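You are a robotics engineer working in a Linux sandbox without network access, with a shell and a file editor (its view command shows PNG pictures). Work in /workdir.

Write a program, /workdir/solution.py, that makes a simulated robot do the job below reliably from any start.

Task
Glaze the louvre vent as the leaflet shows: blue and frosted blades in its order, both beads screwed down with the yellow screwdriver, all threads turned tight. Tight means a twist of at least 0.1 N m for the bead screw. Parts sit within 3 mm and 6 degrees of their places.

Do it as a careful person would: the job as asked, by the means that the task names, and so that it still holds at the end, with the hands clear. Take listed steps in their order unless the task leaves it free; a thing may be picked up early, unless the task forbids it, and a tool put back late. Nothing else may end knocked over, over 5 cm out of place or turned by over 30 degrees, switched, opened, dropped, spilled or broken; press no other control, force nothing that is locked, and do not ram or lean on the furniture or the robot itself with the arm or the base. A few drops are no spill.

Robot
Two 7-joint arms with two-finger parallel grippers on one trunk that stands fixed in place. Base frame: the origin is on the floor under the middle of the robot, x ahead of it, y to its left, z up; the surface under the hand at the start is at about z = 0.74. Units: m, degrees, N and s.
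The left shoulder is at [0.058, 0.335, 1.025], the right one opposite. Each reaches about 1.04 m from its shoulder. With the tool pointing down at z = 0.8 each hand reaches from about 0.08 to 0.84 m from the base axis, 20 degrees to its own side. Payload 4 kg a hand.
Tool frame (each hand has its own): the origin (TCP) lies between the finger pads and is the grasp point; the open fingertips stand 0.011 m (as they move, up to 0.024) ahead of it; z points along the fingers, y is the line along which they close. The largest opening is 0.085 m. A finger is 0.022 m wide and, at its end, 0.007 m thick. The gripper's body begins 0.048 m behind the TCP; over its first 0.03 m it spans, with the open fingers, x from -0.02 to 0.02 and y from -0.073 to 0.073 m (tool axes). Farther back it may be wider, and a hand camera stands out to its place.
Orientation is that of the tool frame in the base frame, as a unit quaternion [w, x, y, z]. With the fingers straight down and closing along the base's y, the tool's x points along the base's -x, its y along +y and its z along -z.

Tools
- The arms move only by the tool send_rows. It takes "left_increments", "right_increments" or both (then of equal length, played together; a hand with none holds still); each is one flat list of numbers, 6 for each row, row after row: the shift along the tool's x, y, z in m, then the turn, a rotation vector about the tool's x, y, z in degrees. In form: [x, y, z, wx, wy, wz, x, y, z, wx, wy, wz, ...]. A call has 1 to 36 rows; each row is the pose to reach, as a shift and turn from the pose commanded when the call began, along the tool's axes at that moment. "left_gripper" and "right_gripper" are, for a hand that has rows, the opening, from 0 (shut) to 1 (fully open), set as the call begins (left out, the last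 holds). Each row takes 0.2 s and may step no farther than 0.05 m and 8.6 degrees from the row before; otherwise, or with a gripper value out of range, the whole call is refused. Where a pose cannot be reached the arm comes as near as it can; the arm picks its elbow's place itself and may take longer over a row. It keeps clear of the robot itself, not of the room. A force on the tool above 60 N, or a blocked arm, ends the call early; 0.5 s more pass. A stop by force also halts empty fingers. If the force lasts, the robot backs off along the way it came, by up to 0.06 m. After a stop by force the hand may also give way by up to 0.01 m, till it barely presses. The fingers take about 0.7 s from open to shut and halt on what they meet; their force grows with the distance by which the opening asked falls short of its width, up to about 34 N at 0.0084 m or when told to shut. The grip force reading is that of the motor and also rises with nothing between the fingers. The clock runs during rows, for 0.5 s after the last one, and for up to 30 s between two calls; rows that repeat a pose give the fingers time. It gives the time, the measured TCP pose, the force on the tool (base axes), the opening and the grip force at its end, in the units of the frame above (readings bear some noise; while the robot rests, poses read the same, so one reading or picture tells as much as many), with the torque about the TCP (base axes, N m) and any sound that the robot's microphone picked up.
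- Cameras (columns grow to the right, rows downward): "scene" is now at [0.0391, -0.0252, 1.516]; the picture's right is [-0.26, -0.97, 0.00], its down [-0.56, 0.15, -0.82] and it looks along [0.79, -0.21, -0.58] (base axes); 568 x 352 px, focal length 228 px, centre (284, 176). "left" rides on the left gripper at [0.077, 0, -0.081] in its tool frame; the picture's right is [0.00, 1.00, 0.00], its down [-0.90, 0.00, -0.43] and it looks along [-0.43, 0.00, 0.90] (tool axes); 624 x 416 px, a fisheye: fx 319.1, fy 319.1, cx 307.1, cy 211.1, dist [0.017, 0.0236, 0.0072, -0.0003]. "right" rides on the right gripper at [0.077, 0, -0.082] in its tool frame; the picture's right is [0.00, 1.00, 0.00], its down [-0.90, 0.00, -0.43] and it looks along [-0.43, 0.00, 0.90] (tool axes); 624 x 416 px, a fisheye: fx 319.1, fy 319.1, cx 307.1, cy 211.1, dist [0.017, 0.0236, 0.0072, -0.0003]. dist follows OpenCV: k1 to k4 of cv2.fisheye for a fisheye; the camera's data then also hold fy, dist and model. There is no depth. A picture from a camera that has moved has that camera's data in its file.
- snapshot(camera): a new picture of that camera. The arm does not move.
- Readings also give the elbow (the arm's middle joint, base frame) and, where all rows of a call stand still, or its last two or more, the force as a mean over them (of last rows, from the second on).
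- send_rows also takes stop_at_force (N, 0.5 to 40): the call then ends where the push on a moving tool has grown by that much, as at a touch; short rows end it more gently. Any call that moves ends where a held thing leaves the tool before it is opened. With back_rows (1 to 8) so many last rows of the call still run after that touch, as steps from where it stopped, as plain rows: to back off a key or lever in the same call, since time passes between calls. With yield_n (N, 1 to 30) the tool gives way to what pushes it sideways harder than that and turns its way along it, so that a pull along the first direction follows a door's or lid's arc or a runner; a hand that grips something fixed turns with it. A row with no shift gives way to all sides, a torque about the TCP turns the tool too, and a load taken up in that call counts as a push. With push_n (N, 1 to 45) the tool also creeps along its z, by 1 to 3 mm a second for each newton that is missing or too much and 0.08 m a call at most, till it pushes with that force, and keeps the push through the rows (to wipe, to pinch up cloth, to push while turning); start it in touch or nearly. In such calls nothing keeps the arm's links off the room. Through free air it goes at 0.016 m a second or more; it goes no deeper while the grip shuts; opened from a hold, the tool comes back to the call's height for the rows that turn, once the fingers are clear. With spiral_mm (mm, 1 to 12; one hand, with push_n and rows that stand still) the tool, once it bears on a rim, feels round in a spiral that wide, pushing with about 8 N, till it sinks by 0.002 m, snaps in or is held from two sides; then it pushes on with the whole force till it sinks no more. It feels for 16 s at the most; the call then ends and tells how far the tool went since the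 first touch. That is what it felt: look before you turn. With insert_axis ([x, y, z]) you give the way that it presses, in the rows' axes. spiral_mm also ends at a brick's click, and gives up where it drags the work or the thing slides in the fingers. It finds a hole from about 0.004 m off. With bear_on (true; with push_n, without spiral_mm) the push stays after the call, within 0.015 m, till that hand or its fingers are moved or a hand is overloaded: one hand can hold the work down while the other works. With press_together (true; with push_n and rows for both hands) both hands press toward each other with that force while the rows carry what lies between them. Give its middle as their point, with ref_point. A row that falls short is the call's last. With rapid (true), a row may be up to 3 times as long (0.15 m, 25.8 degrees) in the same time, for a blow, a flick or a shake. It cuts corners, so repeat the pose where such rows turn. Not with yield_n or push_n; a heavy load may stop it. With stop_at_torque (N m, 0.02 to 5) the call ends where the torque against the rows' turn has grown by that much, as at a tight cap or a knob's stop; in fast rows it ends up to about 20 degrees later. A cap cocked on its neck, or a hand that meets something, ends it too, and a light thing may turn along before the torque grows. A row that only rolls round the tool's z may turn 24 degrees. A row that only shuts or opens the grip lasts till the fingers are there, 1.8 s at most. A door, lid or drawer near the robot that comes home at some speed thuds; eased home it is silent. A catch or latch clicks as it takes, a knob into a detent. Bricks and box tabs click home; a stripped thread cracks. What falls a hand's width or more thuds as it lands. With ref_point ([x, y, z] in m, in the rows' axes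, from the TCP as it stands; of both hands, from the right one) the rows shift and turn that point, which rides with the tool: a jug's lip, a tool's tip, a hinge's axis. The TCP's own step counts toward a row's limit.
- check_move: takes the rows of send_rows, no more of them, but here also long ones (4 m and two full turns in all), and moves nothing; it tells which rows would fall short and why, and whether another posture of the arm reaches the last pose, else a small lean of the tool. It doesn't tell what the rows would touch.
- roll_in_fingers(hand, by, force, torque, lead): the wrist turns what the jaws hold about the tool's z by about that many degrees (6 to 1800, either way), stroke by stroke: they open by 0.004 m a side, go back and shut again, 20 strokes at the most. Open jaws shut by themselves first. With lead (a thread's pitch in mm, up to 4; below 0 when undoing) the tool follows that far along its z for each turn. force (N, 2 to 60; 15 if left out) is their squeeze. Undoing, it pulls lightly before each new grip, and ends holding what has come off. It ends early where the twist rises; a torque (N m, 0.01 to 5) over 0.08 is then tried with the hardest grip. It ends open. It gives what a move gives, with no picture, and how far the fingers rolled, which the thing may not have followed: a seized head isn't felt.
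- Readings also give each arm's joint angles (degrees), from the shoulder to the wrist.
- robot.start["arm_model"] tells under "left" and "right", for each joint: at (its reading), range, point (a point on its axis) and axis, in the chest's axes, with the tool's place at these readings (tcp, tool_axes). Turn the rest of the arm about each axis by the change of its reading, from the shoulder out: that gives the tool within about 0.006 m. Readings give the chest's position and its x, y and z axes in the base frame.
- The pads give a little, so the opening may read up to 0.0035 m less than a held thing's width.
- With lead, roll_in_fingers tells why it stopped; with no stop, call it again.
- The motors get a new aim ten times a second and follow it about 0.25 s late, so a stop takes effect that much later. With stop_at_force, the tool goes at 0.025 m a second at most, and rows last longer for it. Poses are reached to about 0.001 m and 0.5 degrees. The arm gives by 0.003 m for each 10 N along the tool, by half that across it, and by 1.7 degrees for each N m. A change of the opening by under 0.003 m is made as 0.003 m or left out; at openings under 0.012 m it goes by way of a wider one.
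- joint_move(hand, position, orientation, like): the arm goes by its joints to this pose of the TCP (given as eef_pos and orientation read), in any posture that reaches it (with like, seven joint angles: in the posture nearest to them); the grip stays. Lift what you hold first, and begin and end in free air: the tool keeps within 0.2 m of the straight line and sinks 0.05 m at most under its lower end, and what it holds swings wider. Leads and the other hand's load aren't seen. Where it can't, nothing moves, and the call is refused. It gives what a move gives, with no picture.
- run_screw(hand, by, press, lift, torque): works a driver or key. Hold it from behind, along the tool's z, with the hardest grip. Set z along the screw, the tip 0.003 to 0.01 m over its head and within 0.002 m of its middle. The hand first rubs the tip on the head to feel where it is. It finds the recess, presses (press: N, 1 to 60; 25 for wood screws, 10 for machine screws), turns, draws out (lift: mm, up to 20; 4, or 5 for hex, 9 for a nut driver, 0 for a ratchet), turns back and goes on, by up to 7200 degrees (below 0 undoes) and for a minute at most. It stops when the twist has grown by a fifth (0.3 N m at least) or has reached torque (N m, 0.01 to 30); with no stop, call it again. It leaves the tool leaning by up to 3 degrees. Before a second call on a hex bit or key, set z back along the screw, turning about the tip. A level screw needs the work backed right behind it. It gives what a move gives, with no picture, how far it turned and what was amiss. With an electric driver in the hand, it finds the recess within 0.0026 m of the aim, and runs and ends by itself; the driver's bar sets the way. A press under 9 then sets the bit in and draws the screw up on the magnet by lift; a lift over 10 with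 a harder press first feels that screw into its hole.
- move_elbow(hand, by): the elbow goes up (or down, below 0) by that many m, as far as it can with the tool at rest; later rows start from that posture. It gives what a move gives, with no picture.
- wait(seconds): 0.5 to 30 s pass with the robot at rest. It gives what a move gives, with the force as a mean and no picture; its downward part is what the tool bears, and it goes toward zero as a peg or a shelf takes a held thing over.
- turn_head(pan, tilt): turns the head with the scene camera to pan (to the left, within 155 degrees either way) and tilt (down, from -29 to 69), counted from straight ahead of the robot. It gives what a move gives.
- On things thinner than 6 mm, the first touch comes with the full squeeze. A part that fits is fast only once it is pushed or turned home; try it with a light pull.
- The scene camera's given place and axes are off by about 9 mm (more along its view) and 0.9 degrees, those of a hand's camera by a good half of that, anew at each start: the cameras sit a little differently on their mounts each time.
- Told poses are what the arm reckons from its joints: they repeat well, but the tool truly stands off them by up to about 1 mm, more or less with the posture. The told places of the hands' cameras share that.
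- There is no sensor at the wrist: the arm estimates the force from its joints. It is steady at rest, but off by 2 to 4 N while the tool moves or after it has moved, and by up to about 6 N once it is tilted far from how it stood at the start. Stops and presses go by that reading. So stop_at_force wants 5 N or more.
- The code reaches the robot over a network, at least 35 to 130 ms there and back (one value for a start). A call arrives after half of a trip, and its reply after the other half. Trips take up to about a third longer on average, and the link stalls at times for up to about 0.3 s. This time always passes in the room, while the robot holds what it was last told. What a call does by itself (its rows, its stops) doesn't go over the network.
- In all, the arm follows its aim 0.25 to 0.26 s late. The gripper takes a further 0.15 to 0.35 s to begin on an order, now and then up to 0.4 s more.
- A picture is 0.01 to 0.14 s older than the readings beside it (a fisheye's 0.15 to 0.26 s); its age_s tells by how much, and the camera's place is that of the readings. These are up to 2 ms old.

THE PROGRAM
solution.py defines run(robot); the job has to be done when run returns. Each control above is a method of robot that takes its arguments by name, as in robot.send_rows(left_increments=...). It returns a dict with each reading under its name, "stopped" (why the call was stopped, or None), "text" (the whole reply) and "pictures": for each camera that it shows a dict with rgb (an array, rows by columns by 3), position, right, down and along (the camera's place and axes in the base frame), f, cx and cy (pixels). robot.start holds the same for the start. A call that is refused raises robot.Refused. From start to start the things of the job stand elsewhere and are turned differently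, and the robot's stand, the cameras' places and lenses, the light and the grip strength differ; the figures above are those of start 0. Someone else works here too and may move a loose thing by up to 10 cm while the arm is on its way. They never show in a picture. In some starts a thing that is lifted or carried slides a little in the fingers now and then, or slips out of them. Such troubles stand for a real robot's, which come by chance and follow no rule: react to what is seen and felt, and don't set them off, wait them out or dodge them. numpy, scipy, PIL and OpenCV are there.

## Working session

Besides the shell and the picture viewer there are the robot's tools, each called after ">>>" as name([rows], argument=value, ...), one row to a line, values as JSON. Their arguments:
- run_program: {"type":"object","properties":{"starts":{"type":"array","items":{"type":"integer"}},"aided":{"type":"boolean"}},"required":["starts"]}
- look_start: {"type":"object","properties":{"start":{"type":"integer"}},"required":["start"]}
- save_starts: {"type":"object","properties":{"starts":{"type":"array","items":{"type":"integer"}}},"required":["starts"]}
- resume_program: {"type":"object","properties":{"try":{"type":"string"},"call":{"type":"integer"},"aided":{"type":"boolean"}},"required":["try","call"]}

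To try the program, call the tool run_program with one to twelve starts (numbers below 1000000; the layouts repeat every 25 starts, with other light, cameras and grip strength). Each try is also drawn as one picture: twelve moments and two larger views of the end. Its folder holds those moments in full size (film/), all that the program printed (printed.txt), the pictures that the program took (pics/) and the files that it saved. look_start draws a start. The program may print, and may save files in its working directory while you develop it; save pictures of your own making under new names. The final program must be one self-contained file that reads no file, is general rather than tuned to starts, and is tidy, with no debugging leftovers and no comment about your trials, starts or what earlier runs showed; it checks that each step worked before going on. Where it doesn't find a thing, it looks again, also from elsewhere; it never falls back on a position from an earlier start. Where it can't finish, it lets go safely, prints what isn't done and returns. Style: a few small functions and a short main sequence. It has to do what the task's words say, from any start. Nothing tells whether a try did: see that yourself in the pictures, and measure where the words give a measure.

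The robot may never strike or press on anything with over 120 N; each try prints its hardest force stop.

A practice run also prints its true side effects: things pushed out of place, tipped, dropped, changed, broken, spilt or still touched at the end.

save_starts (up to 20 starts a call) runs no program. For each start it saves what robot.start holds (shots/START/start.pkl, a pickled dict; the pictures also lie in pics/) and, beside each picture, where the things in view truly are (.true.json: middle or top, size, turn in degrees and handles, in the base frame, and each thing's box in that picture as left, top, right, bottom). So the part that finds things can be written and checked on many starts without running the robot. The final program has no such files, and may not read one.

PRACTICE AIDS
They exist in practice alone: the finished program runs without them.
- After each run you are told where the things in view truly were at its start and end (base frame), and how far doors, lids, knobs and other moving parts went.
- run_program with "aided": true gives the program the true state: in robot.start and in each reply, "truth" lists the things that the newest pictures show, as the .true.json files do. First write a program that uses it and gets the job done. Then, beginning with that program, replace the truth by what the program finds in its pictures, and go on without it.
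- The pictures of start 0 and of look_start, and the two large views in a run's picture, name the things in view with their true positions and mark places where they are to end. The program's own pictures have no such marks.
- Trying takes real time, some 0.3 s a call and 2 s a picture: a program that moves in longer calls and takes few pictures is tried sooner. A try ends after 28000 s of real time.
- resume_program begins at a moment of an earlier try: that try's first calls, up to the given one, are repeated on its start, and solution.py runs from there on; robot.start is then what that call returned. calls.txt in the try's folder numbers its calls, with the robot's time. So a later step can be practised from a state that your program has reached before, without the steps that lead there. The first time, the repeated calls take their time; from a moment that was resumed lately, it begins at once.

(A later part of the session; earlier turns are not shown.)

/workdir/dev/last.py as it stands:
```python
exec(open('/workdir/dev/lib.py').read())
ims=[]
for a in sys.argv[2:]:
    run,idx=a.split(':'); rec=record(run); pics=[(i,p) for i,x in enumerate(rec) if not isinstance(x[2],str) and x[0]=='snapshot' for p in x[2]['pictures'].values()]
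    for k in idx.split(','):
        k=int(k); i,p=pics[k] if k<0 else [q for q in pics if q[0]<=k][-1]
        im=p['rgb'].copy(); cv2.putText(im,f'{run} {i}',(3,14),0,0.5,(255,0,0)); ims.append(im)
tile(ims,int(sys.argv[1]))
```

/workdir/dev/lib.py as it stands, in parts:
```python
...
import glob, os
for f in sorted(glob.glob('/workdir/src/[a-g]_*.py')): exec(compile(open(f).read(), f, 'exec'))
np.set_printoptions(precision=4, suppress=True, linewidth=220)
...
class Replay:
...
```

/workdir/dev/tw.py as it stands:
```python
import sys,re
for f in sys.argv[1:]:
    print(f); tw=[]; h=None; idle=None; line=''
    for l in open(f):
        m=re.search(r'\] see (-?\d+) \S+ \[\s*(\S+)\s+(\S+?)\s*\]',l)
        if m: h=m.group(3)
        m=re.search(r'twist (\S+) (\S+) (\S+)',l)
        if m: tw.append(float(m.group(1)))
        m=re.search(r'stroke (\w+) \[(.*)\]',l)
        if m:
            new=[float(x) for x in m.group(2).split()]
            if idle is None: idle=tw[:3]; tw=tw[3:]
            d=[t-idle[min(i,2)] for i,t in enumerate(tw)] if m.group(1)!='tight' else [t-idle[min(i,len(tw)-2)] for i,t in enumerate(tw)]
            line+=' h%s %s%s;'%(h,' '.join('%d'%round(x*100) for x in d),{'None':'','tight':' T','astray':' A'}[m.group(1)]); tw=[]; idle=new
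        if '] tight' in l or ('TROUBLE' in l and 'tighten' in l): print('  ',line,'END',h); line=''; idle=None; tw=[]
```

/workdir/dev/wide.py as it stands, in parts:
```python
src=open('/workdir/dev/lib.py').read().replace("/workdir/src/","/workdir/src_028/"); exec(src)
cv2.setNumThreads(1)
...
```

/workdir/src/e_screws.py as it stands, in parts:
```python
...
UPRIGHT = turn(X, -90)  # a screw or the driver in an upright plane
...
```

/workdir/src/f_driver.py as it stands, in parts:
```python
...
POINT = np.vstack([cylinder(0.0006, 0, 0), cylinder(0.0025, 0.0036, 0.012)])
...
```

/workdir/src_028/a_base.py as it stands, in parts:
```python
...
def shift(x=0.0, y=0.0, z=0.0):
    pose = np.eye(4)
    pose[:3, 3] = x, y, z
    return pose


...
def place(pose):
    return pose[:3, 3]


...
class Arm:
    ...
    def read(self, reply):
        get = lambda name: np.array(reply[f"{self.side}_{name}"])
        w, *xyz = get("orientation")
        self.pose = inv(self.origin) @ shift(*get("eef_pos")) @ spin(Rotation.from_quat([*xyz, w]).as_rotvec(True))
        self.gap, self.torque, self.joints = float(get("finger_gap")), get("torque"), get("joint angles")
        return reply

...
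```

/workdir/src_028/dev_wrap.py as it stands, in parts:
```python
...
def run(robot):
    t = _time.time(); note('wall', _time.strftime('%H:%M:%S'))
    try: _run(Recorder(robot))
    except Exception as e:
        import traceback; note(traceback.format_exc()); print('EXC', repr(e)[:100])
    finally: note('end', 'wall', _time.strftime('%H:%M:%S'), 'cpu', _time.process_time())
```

>>> run_program(starts=[96,81,76,83,91,92,98,77,80,85,87,94])

```text
start 96: the program ran to its end; ended at 1252 s after 794 calls; force stops 0; side effects: none; picture: runs/029_start96/film.png
truly, at the start (base frame, m): blue blade middle [0.745, 0.196, 0.79], turned -90.0 degrees; frosted blade middle [0.745, 0.16, 0.79], turned -90.0 degrees; frosted blade middle [0.745, 0.268, 0.79], turned -90.0 degrees; blue blade middle [0.745, 0.232, 0.79], turned -90.0 degrees; frosted blade middle [0.745, 0.34, 0.79], turned -90.0 degrees; blue blade middle [0.745, 0.304, 0.79], turned -90.0 degrees; glazing bead middle [0.745, -0.265, 0.768], turned 0.0 degrees; glazing bead middle [0.745, -0.325, 0.768], turned 0.0 degrees; bead screw middle [0.601, -0.193, 0.764], turned -82.0 degrees; bead screw middle [0.567, -0.301, 0.744], turned -91.0 degrees; louvre frame middle [0.77, -0.05, 0.79], turned -90.0 degrees; louvre job board middle [0.745, -0.05, 0.755], turned -90.0 degrees; cross screwdriver middle [0.79, -0.41, 0.77], turned 0.0 degrees
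truly, at the end (base frame, m): blue blade middle [0.771, 0.049, 0.789], turned 90.0 degrees; frosted blade middle [0.771, 0.009, 0.789], turned 90.0 degrees; frosted blade middle [0.771, -0.031, 0.789], turned 90.0 degrees; blue blade middle [0.771, -0.071, 0.789], turned 90.0 degrees; frosted blade middle [0.771, -0.111, 0.789], turned 90.0 degrees; blue blade middle [0.771, -0.151, 0.789], turned 90.0 degrees; glazing bead middle [0.853, -0.05, 0.824], turned 90.0 degrees; glazing bead middle [0.689, -0.05, 0.824], turned 90.0 degrees; bead screw middle [0.853, -0.05, 0.824], turned -86.0 degrees; bead screw middle [0.689, -0.05, 0.824], turned 68.0 degrees; cross screwdriver middle [0.796, -0.407, 0.77], turned 1.0 degrees; louvre frame middle [0.771, -0.05, 0.79], turned -90.0 degrees; louvre job board middle [0.745, -0.05, 0.755], turned -90.0 degrees; louvre leaflet middle [1.07, -0.351, 0.873], turned -86.0 degrees
blade 5: stopped in row 5 (left hand): the held thing left the tool; the comman
near bead: stopped in row 5 (right hand): the held thing left the tool; the comma
tightening the far screw: the screwdriver's tip cannot be made out

start 81: the program ran to its end; ended at 999 s after 640 calls; force stops 0; side effects: none; picture: runs/029_start81/film.png
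truly, at the start (base frame, m): blue blade middle [0.745, 0.146, 0.79], turned -90.0 degrees; frosted blade middle [0.745, 0.11, 0.79], turned -90.0 degrees; frosted blade middle [0.745, 0.218, 0.79], turned -90.0 degrees; blue blade middle [0.745, 0.182, 0.79], turned -90.0 degrees; frosted blade middle [0.745, 0.29, 0.79], turned -90.0 degrees; blue blade middle [0.745, 0.254, 0.79], turned -90.0 degrees; glazing bead middle [0.745, -0.315, 0.768], turned 0.0 degrees; glazing bead middle [0.745, -0.375, 0.768], turned 0.0 degrees; bead screw middle [0.573, -0.21, 0.749], turned 75.0 degrees; bead screw middle [0.571, -0.279, 0.744], turned 62.0 degrees
truly, at the end (base frame, m): blue blade middle [0.771, -0.001, 0.789], turned 90.0 degrees; frosted blade middle [0.771, -0.041, 0.789], turned 90.0 degrees; frosted blade middle [0.77, -0.081, 0.789], turned 90.0 degrees; blue blade middle [0.77, -0.121, 0.789], turned 90.0 degrees; frosted blade middle [0.77, -0.161, 0.789], turned 90.0 degrees; blue blade middle [0.771, -0.201, 0.789], turned 90.0 degrees; glazing bead middle [0.853, -0.101, 0.824], turned 90.0 degrees; glazing bead middle [0.688, -0.101, 0.824], turned 90.0 degrees; bead screw middle [0.852, -0.101, 0.824], turned 32.0 degrees; bead screw middle [0.688, -0.101, 0.824], turned 152.0 degrees; cross screwdriver middle [0.796, -0.461, 0.77], turned 0.0 degrees; louvre frame middle [0.77, -0.101, 0.79], turned -90.0 degrees; louvre job board middle [0.745, -0.1, 0.755], turned -90.0 degrees

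start 76: the program ran to its end; ended at 1348 s after 924 calls; force stops 0; side effects: none; picture: runs/029_start76/film.png
truly, at the start (base frame, m): blue blade middle [0.695, 0.296, 0.79], turned -90.0 degrees; frosted blade middle [0.695, 0.26, 0.79], turned -90.0 degrees; frosted blade middle [0.695, 0.368, 0.79], turned -90.0 degrees; blue blade middle [0.695, 0.332, 0.79], turned -90.0 degrees; frosted blade middle [0.695, 0.44, 0.79], turned -90.0 degrees; blue blade middle [0.695, 0.404, 0.79], turned -90.0 degrees; glazing bead middle [0.695, -0.165, 0.768], turned 0.0 degrees; glazing bead middle [0.695, -0.225, 0.768], turned 0.0 degrees; bead screw middle [0.517, -0.292, 0.744], turned -54.0 degrees; bead screw middle [0.564, -0.078, 0.764], turned 138.0 degrees; louvre frame middle [0.72, 0.05, 0.79], turned -90.0 degrees; louvre job board middle [0.695, 0.05, 0.755], turned -90.0 degrees
truly, at the end (base frame, m): blue blade middle [0.721, 0.15, 0.789], turned 90.0 degrees; frosted blade middle [0.721, 0.11, 0.789], turned 90.0 degrees; frosted blade middle [0.72, 0.07, 0.789], turned 90.0 degrees; blue blade middle [0.72, 0.03, 0.789], turned 90.0 degrees; frosted blade middle [0.721, -0.01, 0.789], turned 90.0 degrees; blue blade middle [0.72, -0.05, 0.789], turned 90.0 degrees; glazing bead middle [0.802, 0.05, 0.824], turned 90.0 degrees; glazing bead middle [0.638, 0.049, 0.824], turned 90.0 degrees; bead screw middle [0.638, 0.05, 0.824], turned 109.0 degrees; bead screw middle [0.802, 0.05, 0.824], turned 102.0 degrees; cross screwdriver middle [0.742, -0.313, 0.77], turned 1.0 degrees; louvre frame middle [0.72, 0.05, 0.79], turned -90.0 degrees; louvre job board middle [0.695, 0.05, 0.755], turned -90.0 degrees; louvre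 leaflet middle [1.036, -0.14, 0.873], turned -91.0 degrees

start 83: the program ran to its end; ended at 1133 s after 750 calls; force stops 0; side effects: none; picture: runs/029_start83/film.png
truly, at the start (base frame, m): blue blade middle [0.695, 0.296, 0.79], turned -90.0 degrees; frosted blade middle [0.695, 0.26, 0.79], turned -90.0 degrees; frosted blade middle [0.695, 0.368, 0.79], turned -90.0 degrees; blue blade middle [0.695, 0.332, 0.79], turned -90.0 degrees; frosted blade middle [0.695, 0.44, 0.79], turned -90.0 degrees; blue blade middle [0.695, 0.404, 0.79], turned -90.0 degrees; glazing bead middle [0.695, -0.165, 0.768], turned 0.0 degrees; glazing bead middle [0.695, -0.225, 0.768], turned 0.0 degrees; bead screw middle [0.56, -0.074, 0.764], turned -157.0 degrees; bead screw middle [0.584, -0.113, 0.764], turned 121.0 degrees; louvre frame middle [0.72, 0.05, 0.79], turned -90.0 degrees
truly, at the end (base frame, m): blue blade middle [0.721, 0.15, 0.789], turned 90.0 degrees; frosted blade middle [0.721, 0.11, 0.789], turned 90.0 degrees; frosted blade middle [0.721, 0.07, 0.789], turned 90.0 degrees; blue blade middle [0.72, 0.03, 0.789], turned 90.0 degrees; frosted blade middle [0.721, -0.01, 0.789], turned 90.0 degrees; blue blade middle [0.72, -0.05, 0.789], turned 90.0 degrees; glazing bead middle [0.803, 0.05, 0.824], turned 90.0 degrees; glazing bead middle [0.638, 0.051, 0.824], turned 90.0 degrees; bead screw middle [0.802, 0.05, 0.824], turned 162.0 degrees; bead screw middle [0.638, 0.05, 0.824], turned 79.0 degrees; cross screwdriver middle [0.744, -0.308, 0.77], turned 0.0 degrees; louvre frame middle [0.72, 0.05, 0.79], turned -90.0 degrees; louvre job board middle [0.695, 0.05, 0.755], turned -90.0 degrees; louvre leaflet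 middle [1.062, -0.245, 0.873], turned -84.0 degrees
blade 4: stopped in row 5 (left hand): the held thing left the tool; the comman

start 91: the program ran to its end; ended at 1067 s after 678 calls; force stops 0; side effects: none; picture: runs/029_start91/film.png
truly, at the start (base frame, m): blue blade middle [0.695, 0.246, 0.79], turned -90.0 degrees; frosted blade middle [0.695, 0.21, 0.79], turned -90.0 degrees; frosted blade middle [0.695, 0.318, 0.79], turned -90.0 degrees; blue blade middle [0.695, 0.282, 0.79], turned -90.0 degrees; frosted blade middle [0.695, 0.39, 0.79], turned -90.0 degrees; blue blade middle [0.695, 0.354, 0.79], turned -90.0 degrees; glazing bead middle [0.695, -0.215, 0.768], turned 0.0 degrees; glazing bead middle [0.695, -0.275, 0.768], turned 0.0 degrees; bead screw middle [0.521, -0.394, 0.749], turned -78.0 degrees; bead screw middle [0.553, -0.428, 0.749], turned 127.0 degrees; louvre frame middle [0.72, 0.0, 0.79], turned -90.0 degrees; louvre job board middle [0.695, 0.0, 0.755], turned -90.0 degrees
truly, at the end (base frame, m): blue blade middle [0.721, 0.1, 0.789], turned 90.0 degrees; frosted blade middle [0.72, 0.06, 0.789], turned 90.0 degrees; frosted blade middle [0.72, 0.02, 0.789], turned 90.0 degrees; blue blade middle [0.721, -0.02, 0.789], turned 90.0 degrees; frosted blade middle [0.721, -0.06, 0.789], turned 90.0 degrees; blue blade middle [0.721, -0.1, 0.789], turned 90.0 degrees; glazing bead middle [0.803, -0.001, 0.824], turned 90.0 degrees; glazing bead middle [0.639, 0.001, 0.824], turned 90.0 degrees; bead screw middle [0.639, 0.0, 0.824], turned -133.0 degrees; bead screw middle [0.803, 0.0, 0.824], turned 132.0 degrees; cross screwdriver middle [0.744, -0.355, 0.77], turned 2.0 degrees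; louvre frame middle [0.721, 0.0, 0.79], turned -90.0 degrees; louvre job board middle [0.695, 0.0, 0.755], turned -90.0 degrees; louvre leaflet middle [1.051, -0.177, 0.873], turned -91.0 degrees
near bead: stopped in row 6 (right hand): the held thing left the tool; the comma

start 92: the program ran to its end; ended at 1008 s after 608 calls; force stops 0; side effects: none; picture: runs/029_start92/film.png
truly, at the start (base frame, m): blue blade middle [0.695, 0.296, 0.79], turned -90.0 degrees; frosted blade middle [0.695, 0.26, 0.79], turned -90.0 degrees; frosted blade middle [0.695, 0.368, 0.79], turned -90.0 degrees; blue blade middle [0.695, 0.332, 0.79], turned -90.0 degrees; frosted blade middle [0.695, 0.44, 0.79], turned -90.0 degrees; blue blade middle [0.695, 0.404, 0.79], turned -90.0 degrees; glazing bead middle [0.695, -0.165, 0.768], turned 0.0 degrees; glazing bead middle [0.695, -0.225, 0.768], turned 0.0 degrees; bead screw middle [0.551, -0.05, 0.764], turned 61.0 degrees; bead screw middle [0.539, -0.291, 0.764], turned -176.0 degrees; louvre frame middle [0.72, 0.05, 0.79], turned -90.0 degrees
truly, at the end (base frame, m): blue blade middle [0.721, 0.15, 0.789], turned 90.0 degrees; frosted blade middle [0.721, 0.11, 0.789], turned 90.0 degrees; frosted blade middle [0.721, 0.07, 0.789], turned 90.0 degrees; blue blade middle [0.721, 0.03, 0.789], turned 90.0 degrees; frosted blade middle [0.721, -0.01, 0.789], turned 90.0 degrees; blue blade middle [0.721, -0.05, 0.789], turned 90.0 degrees; glazing bead middle [0.803, 0.049, 0.824], turned 90.0 degrees; glazing bead middle [0.639, 0.05, 0.824], turned 90.0 degrees; bead screw middle [0.639, 0.05, 0.824], turned 18.0 degrees; bead screw middle [0.803, 0.05, 0.824], turned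 103.0 degrees; cross screwdriver middle [0.745, -0.307, 0.77], turned 0.0 degrees; louvre frame middle [0.721, 0.05, 0.79], turned -90.0 degrees; louvre job board middle [0.695, 0.05, 0.755], turned -90.0 degrees

start 98: the program ran to its end; ended at 1088 s after 666 calls; force stops 0; side effects: none; picture: runs/029_start98/film.png
truly, at the start (base frame, m): blue blade middle [0.695, 0.246, 0.79], turned -90.0 degrees; frosted blade middle [0.695, 0.21, 0.79], turned -90.0 degrees; frosted blade middle [0.695, 0.318, 0.79], turned -90.0 degrees; blue blade middle [0.695, 0.282, 0.79], turned -90.0 degrees; frosted blade middle [0.695, 0.39, 0.79], turned -90.0 degrees; blue blade middle [0.695, 0.354, 0.79], turned -90.0 degrees; glazing bead middle [0.695, -0.215, 0.768], turned 0.0 degrees; glazing bead middle [0.695, -0.275, 0.768], turned 0.0 degrees; bead screw middle [0.562, -0.08, 0.764], turned -112.0 degrees; bead screw middle [0.546, -0.348, 0.764], turned -12.0 degrees; louvre frame middle [0.72, 0.0, 0.79], turned -90.0 degrees; louvre job board middle [0.695, 0.0, 0.755], turned -90.0 degrees
truly, at the end (base frame, m): blue blade middle [0.721, 0.099, 0.789], turned 90.0 degrees; frosted blade middle [0.721, 0.059, 0.789], turned 90.0 degrees; frosted blade middle [0.721, 0.019, 0.789], turned 90.0 degrees; blue blade middle [0.721, -0.021, 0.789], turned 90.0 degrees; frosted blade middle [0.721, -0.061, 0.789], turned 90.0 degrees; blue blade middle [0.72, -0.101, 0.789], turned 90.0 degrees; glazing bead middle [0.803, -0.001, 0.824], turned 90.0 degrees; glazing bead middle [0.639, -0.001, 0.824], turned 90.0 degrees; bead screw middle [0.639, 0.0, 0.824], turned -162.0 degrees; bead screw middle [0.803, -0.001, 0.824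], turned -49.0 degrees; cross screwdriver middle [0.742, -0.356, 0.77], turned 1.0 degrees; louvre frame middle [0.721, 0.0, 0.79], turned -90.0 degrees; louvre job board middle [0.695, -0.001, 0.755], turned -90.0 degrees; louvre leaflet middle [1.028, -0.23, 0.873], turned -77.0 degrees

start 77: the program ran to its end; ended at 751 s after 473 calls; force stops 0; side effects: none; picture: runs/029_start77/film.png
truly, at the start (base frame, m): blue blade middle [0.695, 0.246, 0.79], turned -90.0 degrees; frosted blade middle [0.695, 0.21, 0.79], turned -90.0 degrees; frosted blade middle [0.695, 0.318, 0.79], turned -90.0 degrees; blue blade middle [0.695, 0.282, 0.79], turned -90.0 degrees; frosted blade middle [0.695, 0.39, 0.79], turned -90.0 degrees; blue blade middle [0.695, 0.354, 0.79], turned -90.0 degrees; glazing bead middle [0.695, -0.215, 0.768], turned 0.0 degrees; glazing bead middle [0.695, -0.275, 0.768], turned 0.0 degrees; bead screw middle [0.682, -0.417, 0.764], turned -44.0 degrees; bead screw middle [0.612, -0.398, 0.764], turned -1.0 degrees; louvre frame middle [0.72, 0.0, 0.79], turned -90.0 degrees; louvre job board middle [0.695, 0.0, 0.755], turned -90.0 degrees; cross screwdriver middle [0.74, -0.36, 0.77], turned 0.0 degrees
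truly, at the end (base frame, m): blue blade middle [0.722, 0.1, 0.789], turned 90.0 degrees; frosted blade middle [0.722, 0.06, 0.789], turned 90.0 degrees; frosted blade middle [0.722, 0.02, 0.789], turned 90.0 degrees; blue blade middle [0.722, -0.02, 0.789], turned 90.0 degrees; frosted blade middle [0.722, -0.06, 0.789], turned 90.0 degrees; blue blade middle [0.722, -0.1, 0.789], turned 90.0 degrees; glazing bead middle [0.803, -0.001, 0.824], turned 90.0 degrees; glazing bead middle [0.639, 0.0, 0.824], turned 90.0 degrees; bead screw middle [0.803, 0.0, 0.828], turned -44.0 degrees; bead screw middle [0.654, -0.389, 0.759], turned -61.0 degrees; cross screwdriver middle [0.741, -0.361, 0.77], turned -1.0 degrees; louvre frame middle [0.721, 0.0, 0.79], turned -90.0 degrees; louvre job board middle [0.695, 0.0, 0.755], turned -90.0 degrees
near screw: the screw is no longer where it was
near screw: the right hand cannot reach its place
near screw: the right hand cannot reach its place
near screw: the right hand cannot reach its place
near screw: the right hand cannot reach its place
near screw: the right hand cannot reach its place
Not done: near screw, tightening the far screw, tightening the near screw, putting the screwdriver back

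start 80: the program ran to its end; ended at 1048 s after 664 calls; force stops 0; side effects: none; picture: runs/029_start80/film.png
truly, at the start (base frame, m): blue blade middle [0.695, 0.196, 0.79], turned -90.0 degrees; frosted blade middle [0.695, 0.16, 0.79], turned -90.0 degrees; frosted blade middle [0.695, 0.268, 0.79], turned -90.0 degrees; blue blade middle [0.695, 0.232, 0.79], turned -90.0 degrees; frosted blade middle [0.695, 0.34, 0.79], turned -90.0 degrees; blue blade middle [0.695, 0.304, 0.79], turned -90.0 degrees; glazing bead middle [0.695, -0.265, 0.768], turned 0.0 degrees; glazing bead middle [0.695, -0.325, 0.768], turned 0.0 degrees; bead screw middle [0.668, -0.479, 0.749], turned 22.0 degrees; bead screw middle [0.618, -0.395, 0.764], turned -30.0 degrees; louvre frame middle [0.72, -0.05, 0.79], turned -90.0 degrees; louvre job board middle [0.695, -0.05, 0.755], turned -90.0 degrees; cross screwdriver middle [0.74, -0.41, 0.77], turned 0.0 degrees
truly, at the end (base frame, m): blue blade middle [0.721, 0.049, 0.789], turned 90.0 degrees; frosted blade middle [0.721, 0.009, 0.789], turned 90.0 degrees; frosted blade middle [0.72, -0.031, 0.789], turned 90.0 degrees; blue blade middle [0.72, -0.071, 0.789], turned 90.0 degrees; frosted blade middle [0.72, -0.111, 0.789], turned 90.0 degrees; blue blade middle [0.72, -0.151, 0.789], turned 90.0 degrees; glazing bead middle [0.802, -0.052, 0.824], turned 90.0 degrees; glazing bead middle [0.638, -0.051, 0.824], turned 90.0 degrees; bead screw middle [0.802, -0.051, 0.824], turned 66.0 degrees; bead screw middle [0.638, -0.051, 0.824], turned -48.0 degrees; cross screwdriver middle [0.742, -0.407, 0.77], turned 2.0 degrees; louvre frame middle [0.72, -0.051, 0.79], turned -90.0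 degrees; louvre job board middle [0.695, -0.05, 0.755], turned -90.0 degrees; louvre leaflet middle [1.057, -0.317, 0.873], turned -83.0 degrees
blade 6: stopped in row 5 (left hand): the held thing left the tool; the comman

start 85: the program ran to its end; ended at 1012 s after 637 calls; force stops 0; side effects: none; picture: runs/029_start85/film.png
truly, at the start (base frame, m): blue blade middle [0.745, 0.196, 0.79], turned -90.0 degrees; frosted blade middle [0.745, 0.16, 0.79], turned -90.0 degrees; frosted blade middle [0.745, 0.268, 0.79], turned -90.0 degrees; blue blade middle [0.745, 0.232, 0.79], turned -90.0 degrees; frosted blade middle [0.745, 0.34, 0.79], turned -90.0 degrees; blue blade middle [0.745, 0.304, 0.79], turned -90.0 degrees; glazing bead middle [0.745, -0.265, 0.768], turned 0.0 degrees; glazing bead middle [0.745, -0.325, 0.768], turned 0.0 degrees; bead screw middle [0.605, -0.225, 0.764], turned 67.0 degrees; bead screw middle [0.689, -0.373, 0.764], turned -116.0 degrees
truly, at the end (base frame, m): blue blade middle [0.771, 0.05, 0.789], turned 90.0 degrees; frosted blade middle [0.771, 0.01, 0.789], turned 90.0 degrees; frosted blade middle [0.771, -0.03, 0.789], turned 90.0 degrees; blue blade middle [0.77, -0.07, 0.789], turned 90.0 degrees; frosted blade middle [0.771, -0.11, 0.789], turned 90.0 degrees; blue blade middle [0.771, -0.15, 0.789], turned 90.0 degrees; glazing bead middle [0.852, -0.05, 0.824], turned 90.0 degrees; glazing bead middle [0.689, -0.05, 0.824], turned 90.0 degrees; bead screw middle [0.688, -0.05, 0.824], turned 14.0 degrees; bead screw middle [0.852, -0.05, 0.824], turned -85.0 degrees; cross screwdriver middle [0.793, -0.408, 0.77], turned 1.0 degrees; louvre frame middle [0.77, -0.05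, 0.79], turned -90.0 degrees; louvre job board middle [0.745, -0.05, 0.755], turned -90.0 degrees; louvre leaflet middle [1.084, -0.335, 0.873], turned -98.0 degrees

start 87: the program ran to its end; ended at 958 s after 619 calls; force stops 0; side effects: none; picture: runs/029_start87/film.png
truly, at the start (base frame, m): blue blade middle [0.695, 0.146, 0.79], turned -90.0 degrees; frosted blade middle [0.695, 0.11, 0.79], turned -90.0 degrees; frosted blade middle [0.695, 0.218, 0.79], turned -90.0 degrees; blue blade middle [0.695, 0.182, 0.79], turned -90.0 degrees; frosted blade middle [0.695, 0.29, 0.79], turned -90.0 degrees; blue blade middle [0.695, 0.254, 0.79], turned -90.0 degrees; glazing bead middle [0.695, -0.315, 0.768], turned 0.0 degrees; glazing bead middle [0.695, -0.375, 0.768], turned 0.0 degrees; bead screw middle [0.62, -0.414, 0.764], turned 138.0 degrees; bead screw middle [0.556, -0.26, 0.764], turned -118.0 degrees; louvre frame middle [0.72, -0.1, 0.79], turned -90.0 degrees; louvre job board middle [0.695, -0.1, 0.755], turned -90.0 degrees
truly, at the end (base frame, m): blue blade middle [0.721, 0.0, 0.789], turned 90.0 degrees; frosted blade middle [0.721, -0.04, 0.789], turned 90.0 degrees; frosted blade middle [0.721, -0.08, 0.789], turned 90.0 degrees; blue blade middle [0.721, -0.12, 0.789], turned 90.0 degrees; frosted blade middle [0.721, -0.16, 0.789], turned 90.0 degrees; blue blade middle [0.721, -0.2, 0.789], turned 90.0 degrees; glazing bead middle [0.803, -0.1, 0.824], turned 90.0 degrees; glazing bead middle [0.639, -0.099, 0.824], turned 90.0 degrees; bead screw middle [0.803, -0.1, 0.824], turned 94.0 degrees; bead screw middle [0.639, -0.1, 0.824], turned -143.0 degrees; cross screwdriver middle [0.744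, -0.456, 0.77], turned -1.0 degrees; louvre frame middle [0.721, -0.1, 0.79], turned -90.0 degrees; louvre job board middle [0.695, -0.1, 0.755], turned -90.0 degrees; louvre leaflet middle [1.042, -0.391, 0.873], turned -82.0 degrees

start 94: the program ran to its end; ended at 948 s after 593 calls; force stops 0; side effects: none; picture: runs/029_start94/film.png
truly, at the start (base frame, m): blue blade middle [0.695, 0.196, 0.79], turned -90.0 degrees; frosted blade middle [0.695, 0.16, 0.79], turned -90.0 degrees; frosted blade middle [0.695, 0.268, 0.79], turned -90.0 degrees; blue blade middle [0.695, 0.232, 0.79], turned -90.0 degrees; frosted blade middle [0.695, 0.34, 0.79], turned -90.0 degrees; blue blade middle [0.695, 0.304, 0.79], turned -90.0 degrees; glazing bead middle [0.695, -0.265, 0.768], turned 0.0 degrees; glazing bead middle [0.695, -0.325, 0.768], turned 0.0 degrees; bead screw middle [0.584, -0.222, 0.764], turned 11.0 degrees; bead screw middle [0.52, -0.282, 0.749], turned -154.0 degrees; louvre frame middle [0.72, -0.05, 0.79], turned -90.0 degrees; louvre job board middle [0.695, -0.05, 0.755], turned -90.0 degrees
truly, at the end (base frame, m): blue blade middle [0.72, 0.049, 0.789], turned 90.0 degrees; frosted blade middle [0.72, 0.009, 0.789], turned 90.0 degrees; frosted blade middle [0.721, -0.031, 0.789], turned 90.0 degrees; blue blade middle [0.719, -0.071, 0.789], turned 90.0 degrees; frosted blade middle [0.719, -0.111, 0.789], turned 90.0 degrees; blue blade middle [0.719, -0.151, 0.789], turned 90.0 degrees; glazing bead middle [0.802, -0.051, 0.824], turned 89.0 degrees; glazing bead middle [0.638, -0.05, 0.824], turned 89.0 degrees; bead screw middle [0.638, -0.05, 0.824], turned -20.0 degrees; bead screw middle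 [0.802, -0.051, 0.824], turned 131.0 degrees; cross screwdriver middle [0.746, -0.41, 0.77], turned 1.0 degrees; louvre frame middle [0.72, -0.051, 0.79], turned -90.0 degrees; louvre job board middle [0.695, -0.05, 0.755], turned -90.0 degrees
```

```bash
cd /workdir; ls src runs | tail -32 | tr '\n' ' '; echo; sed -n '/screw in/,$p' runs/029_start77/notes.txt | cut -c1-230 | head -48
```

```text
028_start66 028_start67 028_start70 028_start71 028_start73 028_start74 029_start76 029_start77 029_start80 029_start81 029_start83 029_start85 029_start87 029_start91 029_start92 029_start94 029_start96 029_start98  src: a_base.py b_see.py c_blades.py d_beads.py dev_wrap.py e_screws.py f_driver.py g_main.py t_flip.py t_main.py t_noblades.py t_survey.py 
[426|255] screw in [-0.001   0.0072  0.    ]
[436|261] driver 0.647 [-0.048 -0.359 -0.049] 0.0
[443|267] screw [-0.0116 -0.0664 -0.056 ] [0.13, 0.12] [-0.0098 -0.0634 -0.058 ] [0.9781 0.     0.2079]
[451|273] screw [-0.107  -0.3984 -0.056 ] [0.53, 0.39] [-0.109  -0.3982 -0.046 ] [0. 0. 1.]
[455|275] screw near 0.1919 [-0.109  -0.3922 -0.046 ] 0.0 0.0084 [  3.9  37.   21.1 123.6  47.6 -24.9 -42.4]
[455|275] TROUBLE near screw the screw is no longer where it was
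[467|281] head 0.0534 [-0.006   0.0032  0.    ]
[467|281] screw in None
[475|287] driver 0.6345 [-0.048 -0.359 -0.049] 0.0
[482|293] screw [-0.0113 -0.0666 -0.056 ] [0.13, 0.12] [-0.0098 -0.0634 -0.058 ] [0.9781 0.     0.2079]
[494|303] screw [ 0.0036 -0.3709 -0.056 ] [0.21, 0.21] [ 0.0006 -0.3509 -0.046 ] [0. 0. 1.]
[499|307] screw [ 0.0084 -0.3534 -0.056 ] [0.24, 0.22] [ 0.0124 -0.3511 -0.046 ] [0. 0. 1.]
[507|313] screw [-0.0656 -0.3885 -0.056 ] [0.66, 0.38] [-0.0598 -0.384  -0.058 ] [0.8471 0.4891 0.2079]
[514|316] screw near 0.6984 [-0.0607 -0.3845 -0.058 ] 30.0 -0.017 [-21.7  58.2 -37.7  66.6  34.8  65.8  13.7]
[515|317] MISS right [0.0007 0.     0.0076] [-0.1107 -0.0294  0.3431] [-21.8  58.7 -37.4  66.9  34.8  65.   13.9]
[516|318] MISS right [ 0.0007 -0.0002  0.0075] [-0.1402  0.0813  0.1217] [-21.7  58.9 -37.3  66.6  34.7  65.3  14. ]
[517|319] MISS right [ 0.0007 -0.0006  0.0073] [-0.4135 -0.2285  0.2324] [-21.9  59.  -37.4  66.6  34.5  65.2  14.3]
[517|319] TROUBLE near screw the right hand cannot reach its place
[531|325] head 0.0449 [-0.0054  0.0034  0.    ]
[531|325] screw in None
[539|331] driver 0.6355 [-0.048 -0.359 -0.049] 0.0
[546|337] screw [-0.012  -0.0664 -0.056 ] [0.13, 0.12] [-0.0046 -0.0652 -0.058 ] [ 0.9633 -0.1699  0.2079]
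[552|341] screw [-0.0138  0.0406 -0.056 ] [0.08, 0.05] [-0.0061  0.059  -0.058 ] [ 0.9633 -0.1699  0.2079]
[557|345] screw [ 0.0157  0.0407 -0.056 ] [0.09, 0.05] [-0.0116  0.0592 -0.058 ] [-0.9633 -0.1699  0.2079]
[565|351] screw [-0.0669 -0.3875 -0.056 ] [0.67, 0.36] [-0.0596 -0.3842 -0.058 ] [0.8471 0.4891 0.2079]
[573|354] screw near 0.6636 [-0.0606 -0.3845 -0.058 ] 30.0 -0.0169 [-21.5  58.2 -37.3  66.6  34.6  65.8  13.5]
[574|355] MISS right [ 0.0013 -0.0002  0.0073] [-0.6128  0.0743  0.4835] [-21.9  59.  -37.4  66.3  34.3  65.7  14.7]
[575|356] MISS right [ 0.0013 -0.0001  0.0073] [-0.3028 -0.1991  0.1217] [-22.   58.8 -37.3  66.9  34.4  64.9  14.1]
[575|357] MISS right [ 0.0011 -0.0004  0.0072] [-0.1697  0.1921  0.1217] [-21.6  58.9 -37.   66.5  34.4  65.3  14.1]
[575|357] TROUBLE near screw the right hand cannot reach its place
[589|363] head 0.029 [-0.006   0.0104  0.    ]
[589|363] screw in None
[596|369] driver 0.6452 [-0.048 -0.359 -0.049] 0.0
[603|375] screw [-0.0101 -0.0663 -0.056 ] [0.12, 0.12] [ 0.0009 -0.0631 -0.058 ] [0.9781 0.     0.2079]
[614|385] screw [ 0.0079 -0.353  -0.056 ] [0.24, 0.23] [ 0.0132 -0.3515 -0.046 ] [0. 0. 1.]
[622|391] screw [-0.0652 -0.3887 -0.056 ] [0.68, 0.37] [-0.0594 -0.384  -0.058 ] [0.8471 0.4891 0.2079]
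[629|394] screw near 0.6654 [-0.0607 -0.3842 -0.058 ] 33.0 -0.0164 [-21.9  58.6 -38.3  66.   35.   66.4  13.8]
[630|395] MISS right [ 0.0005 -0.0001  0.0076] [ 0.0323 -0.1099 -0.155 ] [-22.1  59.  -38.3  67.   35.8  65.3  15.9]
[631|396] MISS right [ 0.0004 -0.0003  0.0076] [ 0.0647 -0.2199  0.4594] [-22.2  59.  -38.4  67.1  35.9  65.   16.4]
[632|397] MISS right [ 0.0005 -0.0006  0.0072] [-0.3297 -0.097   0.3169] [-22.2  59.3 -38.4  66.3  35.5  65.7  16.7]
[632|397] TROUBLE near screw the right hand cannot reach its place
[645|403] head 0.0469 [-0.006  0.003  0.   ]
[645|403] screw in None
[654|409] driver 0.6342 [-0.047 -0.359 -0.049] 0.0
[660|415] screw [-0.0201 -0.1123 -0.056 ] [0.09, 0.1] [-0.0179 -0.0978 -0.061 ] [0. 0. 1.]
[666|419] screw [-0.0104 -0.0662 -0.056 ] [0.12, 0.12] [ 0.0157 -0.0653 -0.058 ] [ 0.9633 -0.1699  0.2079]
[674|425] screw [-0.0659 -0.3868 -0.056 ] [0.69, 0.36] [-0.0594 -0.384  -0.058 ] [0.8471 0.4891 0.2079]
[681|428] screw near 0.6744 [-0.0602 -0.3845 -0.058 ] 30.0 -0.017 [-21.3  58.4 -37.3  65.9  34.6  66.5  13.7]
```

```bash
cd /workdir; python dev/tw.py runs/029_start{96,76,83}/notes.txt; grep -B8 "tip cannot" runs/029_start96/notes.txt | cut -c1-190
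```

```text
runs/029_start96/notes.txt
    END 7.4
    h7. 11 26 1 14; h6.8 -10 13 -2; h6.4 10 8 -11; h6. -1 8 12; h6. 16 13 6; h6. -11 -11 -13; h5.6 -23 -5 -6; h5.6 3 A; h5.4 -5 0 -22; h5.6 9 19 17; h5.6 1 -1 6; h5. -4 -2 3; h4.8 -9 2 -18; h5. 12 -10 7; h5.2 -10 -14 9; h4.6 0 13 3; h5.6 -8 -10 5; h4.4 16 43 52 T; END 4.4
    h7.8 -12 -3 -11; h6.6 16 0 3 A; h7. -12 -6 -25; h6.8 -31 -5 -11; h6.6 -6 A; h6.6 12 -3 15; h6.2 8 -8 -4; h6. -3 5 0; h6. -19 0 -4; h5.8 13 10 1; h5.4 14 -3 10; h5.2 -5 -14 -10; h5.4 -6 A; h5.2 -3 -5 5 A; h5.4 -8 7 -9 A; h5.4 0 -14 A; h4.8 -5 -10 -2 A; h5.2 12 -26 2; h5. -3 1 -6; h4.8 -19 -13 -7; h4.2 8 8 -8; h4. 3 29 42 T; h3.8 1 -8 36 49 T; END 4.
runs/029_start76/notes.txt
    h8. 14 -5 -6; h7.2 9 -5 -5; h7. -10 6 -24; h7. 12 9 20; h7. 2 20 10; h6.6 11 -15 -22; h6.8 -6 10 0; h6.4 4 9 -3; h6.2 -7 -16 -13; h6. -5 3 A; h7.2 7 -10 22 A; h6.4 11 -11 -5; h6.4 -6 3 4; h6.8 14 20 14; h6.8 -10 A; h6.6 -21 -14 3; h5.6 7 -3 -11 A; h6.2 11 -10 2 A; h6. -20 0 4 A; h5.4 -2 1 -13 A; h5.2 2 15 0 A; h5.2 -1 12 -6 A; h4.8 30 30 T; h4.6 -6 39 48 T; END 4.6
    h7.6 12 -12 21 A; h7.4 -4 -12 16 A; h7.4 -1 -10 20 A; h7.4 -4 -6 6 A; h6.8 -16 -10 -9; h6.8 -7 18 19; h6.8 11 -3 13 A; h6.6 3 -5 15 A; h6. -4 A; h6.4 9 12 3; h6.6 -1 -3 A; h6.2 -5 -9 0; h6.2 -10 -9 -8; h5.8 7 6 6 A; h5.4 -16 -10 4; h6. -1 3 -4 A; h6. 3 -5 0 A; h5.4 2 3 9 A; h5.2 14 17 -4; h5.6 5 -7 -4 A; h5.2 -10 -13 -17; h5. -5 -6 0 A; h4.8 4 -6 18 A; h5.4 -7 0 3 A; h4.6 0 3 16 A; h4.6 -2 -4 16 A; h4.2 23 A; h4. 35 26 T; h4.2 8 72 69 T; END 4.2
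runs/029_start83/notes.txt
    h7. 1 26 33 T; h6.2 -4 5 -20; h6.8 9 19 3; h6.4 21 10 5; h7.6 -5 9 7 A; h6. -13 -11 -5; h5.4 -20 -4 -10; h5. 13 10 9; h5. 25 -1 5 8; h5. 7 7 -1; h4.8 1 -22 6; h4.6 19 -2 12; h5. -9 13 -1; h5.2 20 1 -4; h4.6 -10 -1 1 A; h4.2 -9 9 14; h4. 1 11 6 A; h4. -10 13 49 50 T; END 3.8
    h7. 7 3 -5; h6.4 -5 0 1; h6.4 11 -6 17; h6.4 -14 -11 -3; h6.2 1 A; h6.2 1 10 -11; h5.8 -12 8 -6; h5.4 23 8 3; h5.4 -17 -6 10; h5.4 1 0 4; h5.2 7 A; h5.6 20 2 -6; h5.4 -2 2 10; h5.2 2 5 -5; h5.2 -2 -7 -14; h5. -16 7 12; h5. 12 -18 6; h4.8 1 -6 12; h4.4 -8 -3 1; h4.4 -6 2 7 A; h3.8 2 33 39 T; h4.2 0 8 43 72 T; END 4.2
[574|342] see 46 0.7924 [-1.4  7.2] [0.4 0. ] [-165.2   -3.6   22.6   82.2   -0.1   17.1    0.     0.     0. ] [0.2 0.7 5.9]
[576|344] see 46 0.5513 [-1.2  7.4] [-0.2 -1. ] [-165.3   -3.5   22.3   82.2   -0.    17.2    0.     0.     0. ] [0.2 0.4 5.7]
[578|345]   twist 0.1483 0.14 0.2663 [-0.2 -1.2  4.1] 0.0336
[579|346]   twist 0.2195 0.35 0.1512 [ 1.3 -1.2  3.9] 0.0336
[581|347]   twist 0.2314 0.4 0.1069 [ 0.  -0.6  4.2] 0.0336
[581|348] see -46 0.6575 [-1.   7.4] [ 0.8 -1.8] [-165.6   -3.3   22.3   82.1   -0.1   17.2    0.     0.     0. ] [ 0.  -0.6  4.2]
[584|350] see 46 0.4606 [-1.2  6.2] [13.  11.6] [-165.8   -3.2   21.3   81.8   -0.9   17.3   -0.1    0.2   -0.4] [-0.2 -0.4  2.6]
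[587|353] see 46 0.2068 [-1.6  7.4] [-13.   11.4] [-161.5  -10.8    6.5   81.8   -1.    17.2   -0.2    0.3   -0.5] [ 0.4 -1.1  5.3]
[587|353] TROUBLE tightening the far screw the screwdriver's tip cannot be made out
```

```bash
cd /workdir; python dev/last.py 2 029_start77:316,275 029_start96:348,350; grep -H "screw near" runs/02[12789]*/notes.txt | python -c "
import sys,re
for l in sys.stdin:
    m=re.search(r'runs/(\S+)/notes.txt:\[\S+\] screw near (\S+) \[(.*?)\] (\S+) (\S+)',l)
    if float(m[2])>0.33 and float(m[5])<0.0015: print(m[1],m[2],m[3],m[4],m[5])
"
```

```text
028_start51 0.5704  0.0015 -0.367  -0.046  -90.0 -0.0118
029_start77 0.6984 -0.0607 -0.3845 -0.058  30.0 -0.017
029_start77 0.6636 -0.0606 -0.3845 -0.058  30.0 -0.0169
029_start77 0.6654 -0.0607 -0.3842 -0.058  33.0 -0.0164
029_start77 0.6744 -0.0602 -0.3845 -0.058  30.0 -0.017
029_start77 0.7058 -0.0604 -0.3846 -0.058  33.0 -0.0168
```

View /workdir/pics/b.png

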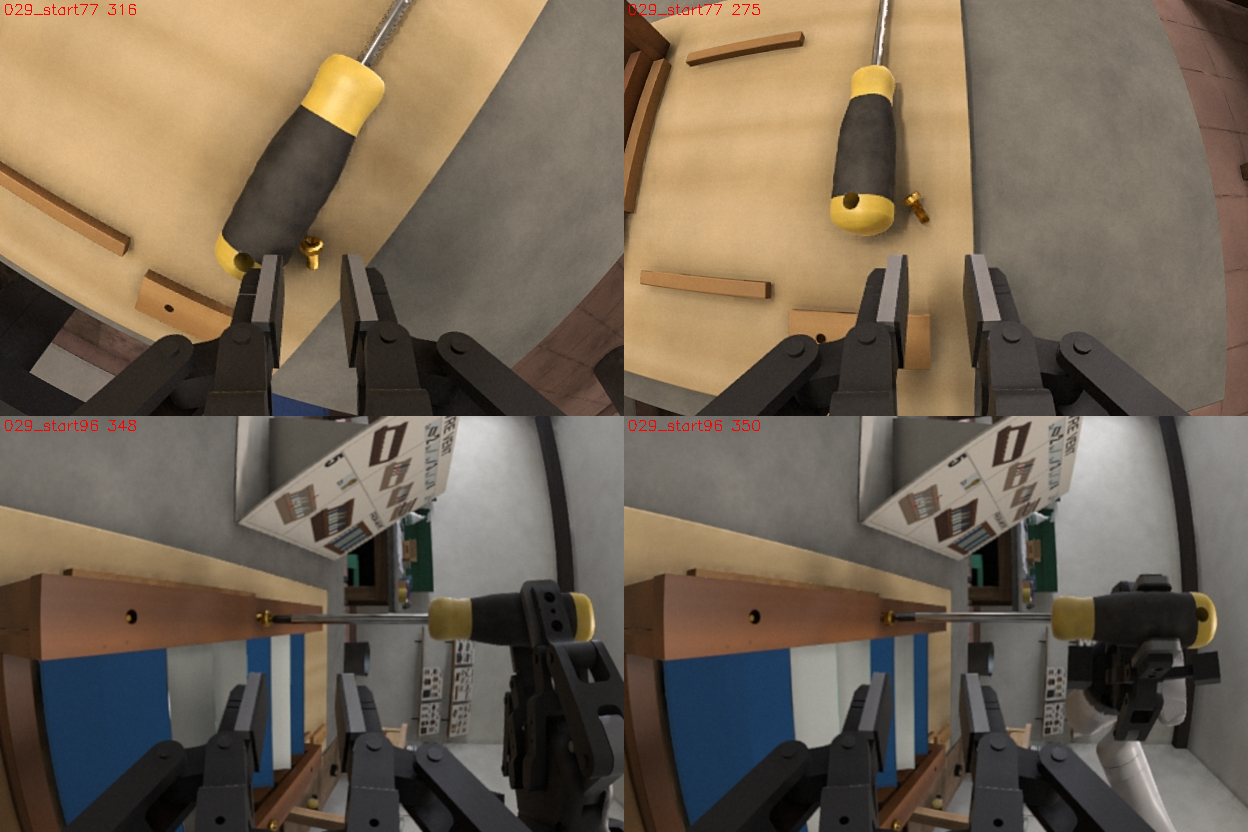

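```bash
cd /workdir; cp -r src src_029; cat > dev/wide2.py <<'EOF'
src=open('/workdir/dev/lib.py').read().replace("/workdir/src/","/workdir/src_029/"); exec(src)
cv2.setNumThreads(1)
def note(*a): pass
_locate=locate; OUT=[]
def locate(views,plane,parts,turns,reach,*a,**k):
    r=_locate(views,plane,parts,turns,reach,*a,**k)
    if parts[0] is POINT:
        w=_locate(views,plane,parts,turns,0.013,lambda im,_:-im.max(axis=-1),**k); d=place(inv(r[0])@w[0]); 
        # the best match in a window beside the tip
        f=[max(_locate(views,w[0]@inv(UPRIGHT)@shift(s*0.011,0.003),parts,turns,0.005,ft,**k)[1] for s in(-1,1)) for ft in (a[0],lambda im,_:-im.max(axis=-1))]
        OUT.append((r[1],w[1],norm(d)*1000,*f))
        if norm(d)>0.001: print(name,rob.n,'red %.2f'%r[1],np.round(place(inv(plane)@r[0])[:2]*1000,1),'max %.2f'%w[1],np.round(place(inv(plane)@w[0])[:2]*1000,1),flush=True)
    return r
print_=print
for name in sys.argv[1:]:
    rob=Replay(name); OUT.clear()
    try: run(rob)
    except Done as e: print('done',e)
    o=np.array(OUT); print(name,len(OUT),'min true',o[:,:2].min(axis=0).round(2),'median',np.median(o[:,:3],axis=0).round(2),'max false',o[:,3:].max(axis=0).round(2),flush=True)
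EOF
export OMP_NUM_THREADS=1; (python dev/wide2.py 029_start96 029_start76 029_start83 029_start81 029_start94 > /tmp/w1.txt 2>&1 &); timeout 560 python dev/wide2.py 029_start91 029_start92 029_start98 029_start80 029_start85 029_start87 > /tmp/w2.txt 2>&1; sleep 15; cat /tmp/w1.txt /tmp/w2.txt | grep "^029" | cut -c1-150
```

```text
029_start96 350 red 0.46 [13.  11.6] max 0.45 [-0.   1.6]
029_start96 131 min true [0.21 0.21] median [0.65 0.65 0.  ] max false [0.57 0.23]
029_start76 452 red 0.50 [12.4 11.4] max 0.49 [ 0.4 -0.6]
029_start76 704 red 0.75 [-9.8 -0.8] max 0.77 [-9.6  0.6]
029_start76 188 min true [0.47 0.47] median [0.64 0.64 0.  ] max false [0.59 0.38]
029_start83 114 min true [0.49 0.49] median [0.72 0.72 0.  ] max false [0.6  0.28]
029_start81 94 min true [0.56 0.56] median [0.74 0.74 0.  ] max false [0.65 0.33]
029_start94 82 min true [0.5 0.5] median [0.65 0.65 0.  ] max false [0.62 0.33]
029_start91 98 min true [0.54 0.54] median [0.72 0.72 0.  ] max false [0.63 0.44]
029_start92 84 min true [0.45 0.45] median [0.63 0.63 0.  ] max false [0.57 0.24]
029_start98 96 min true [0.53 0.53] median [0.7 0.7 0. ] max false [0.62 0.4 ]
029_start80 92 min true [0.51 0.51] median [0.67 0.67 0.  ] max false [0.6 0.3]
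029_start85 100 min true [0.54 0.54] median [0.78 0.78 0.  ] max false [0.68 0.26]
029_start87 92 min true [0.51 0.51] median [0.67 0.67 0.  ] max false [0.58 0.24]
```

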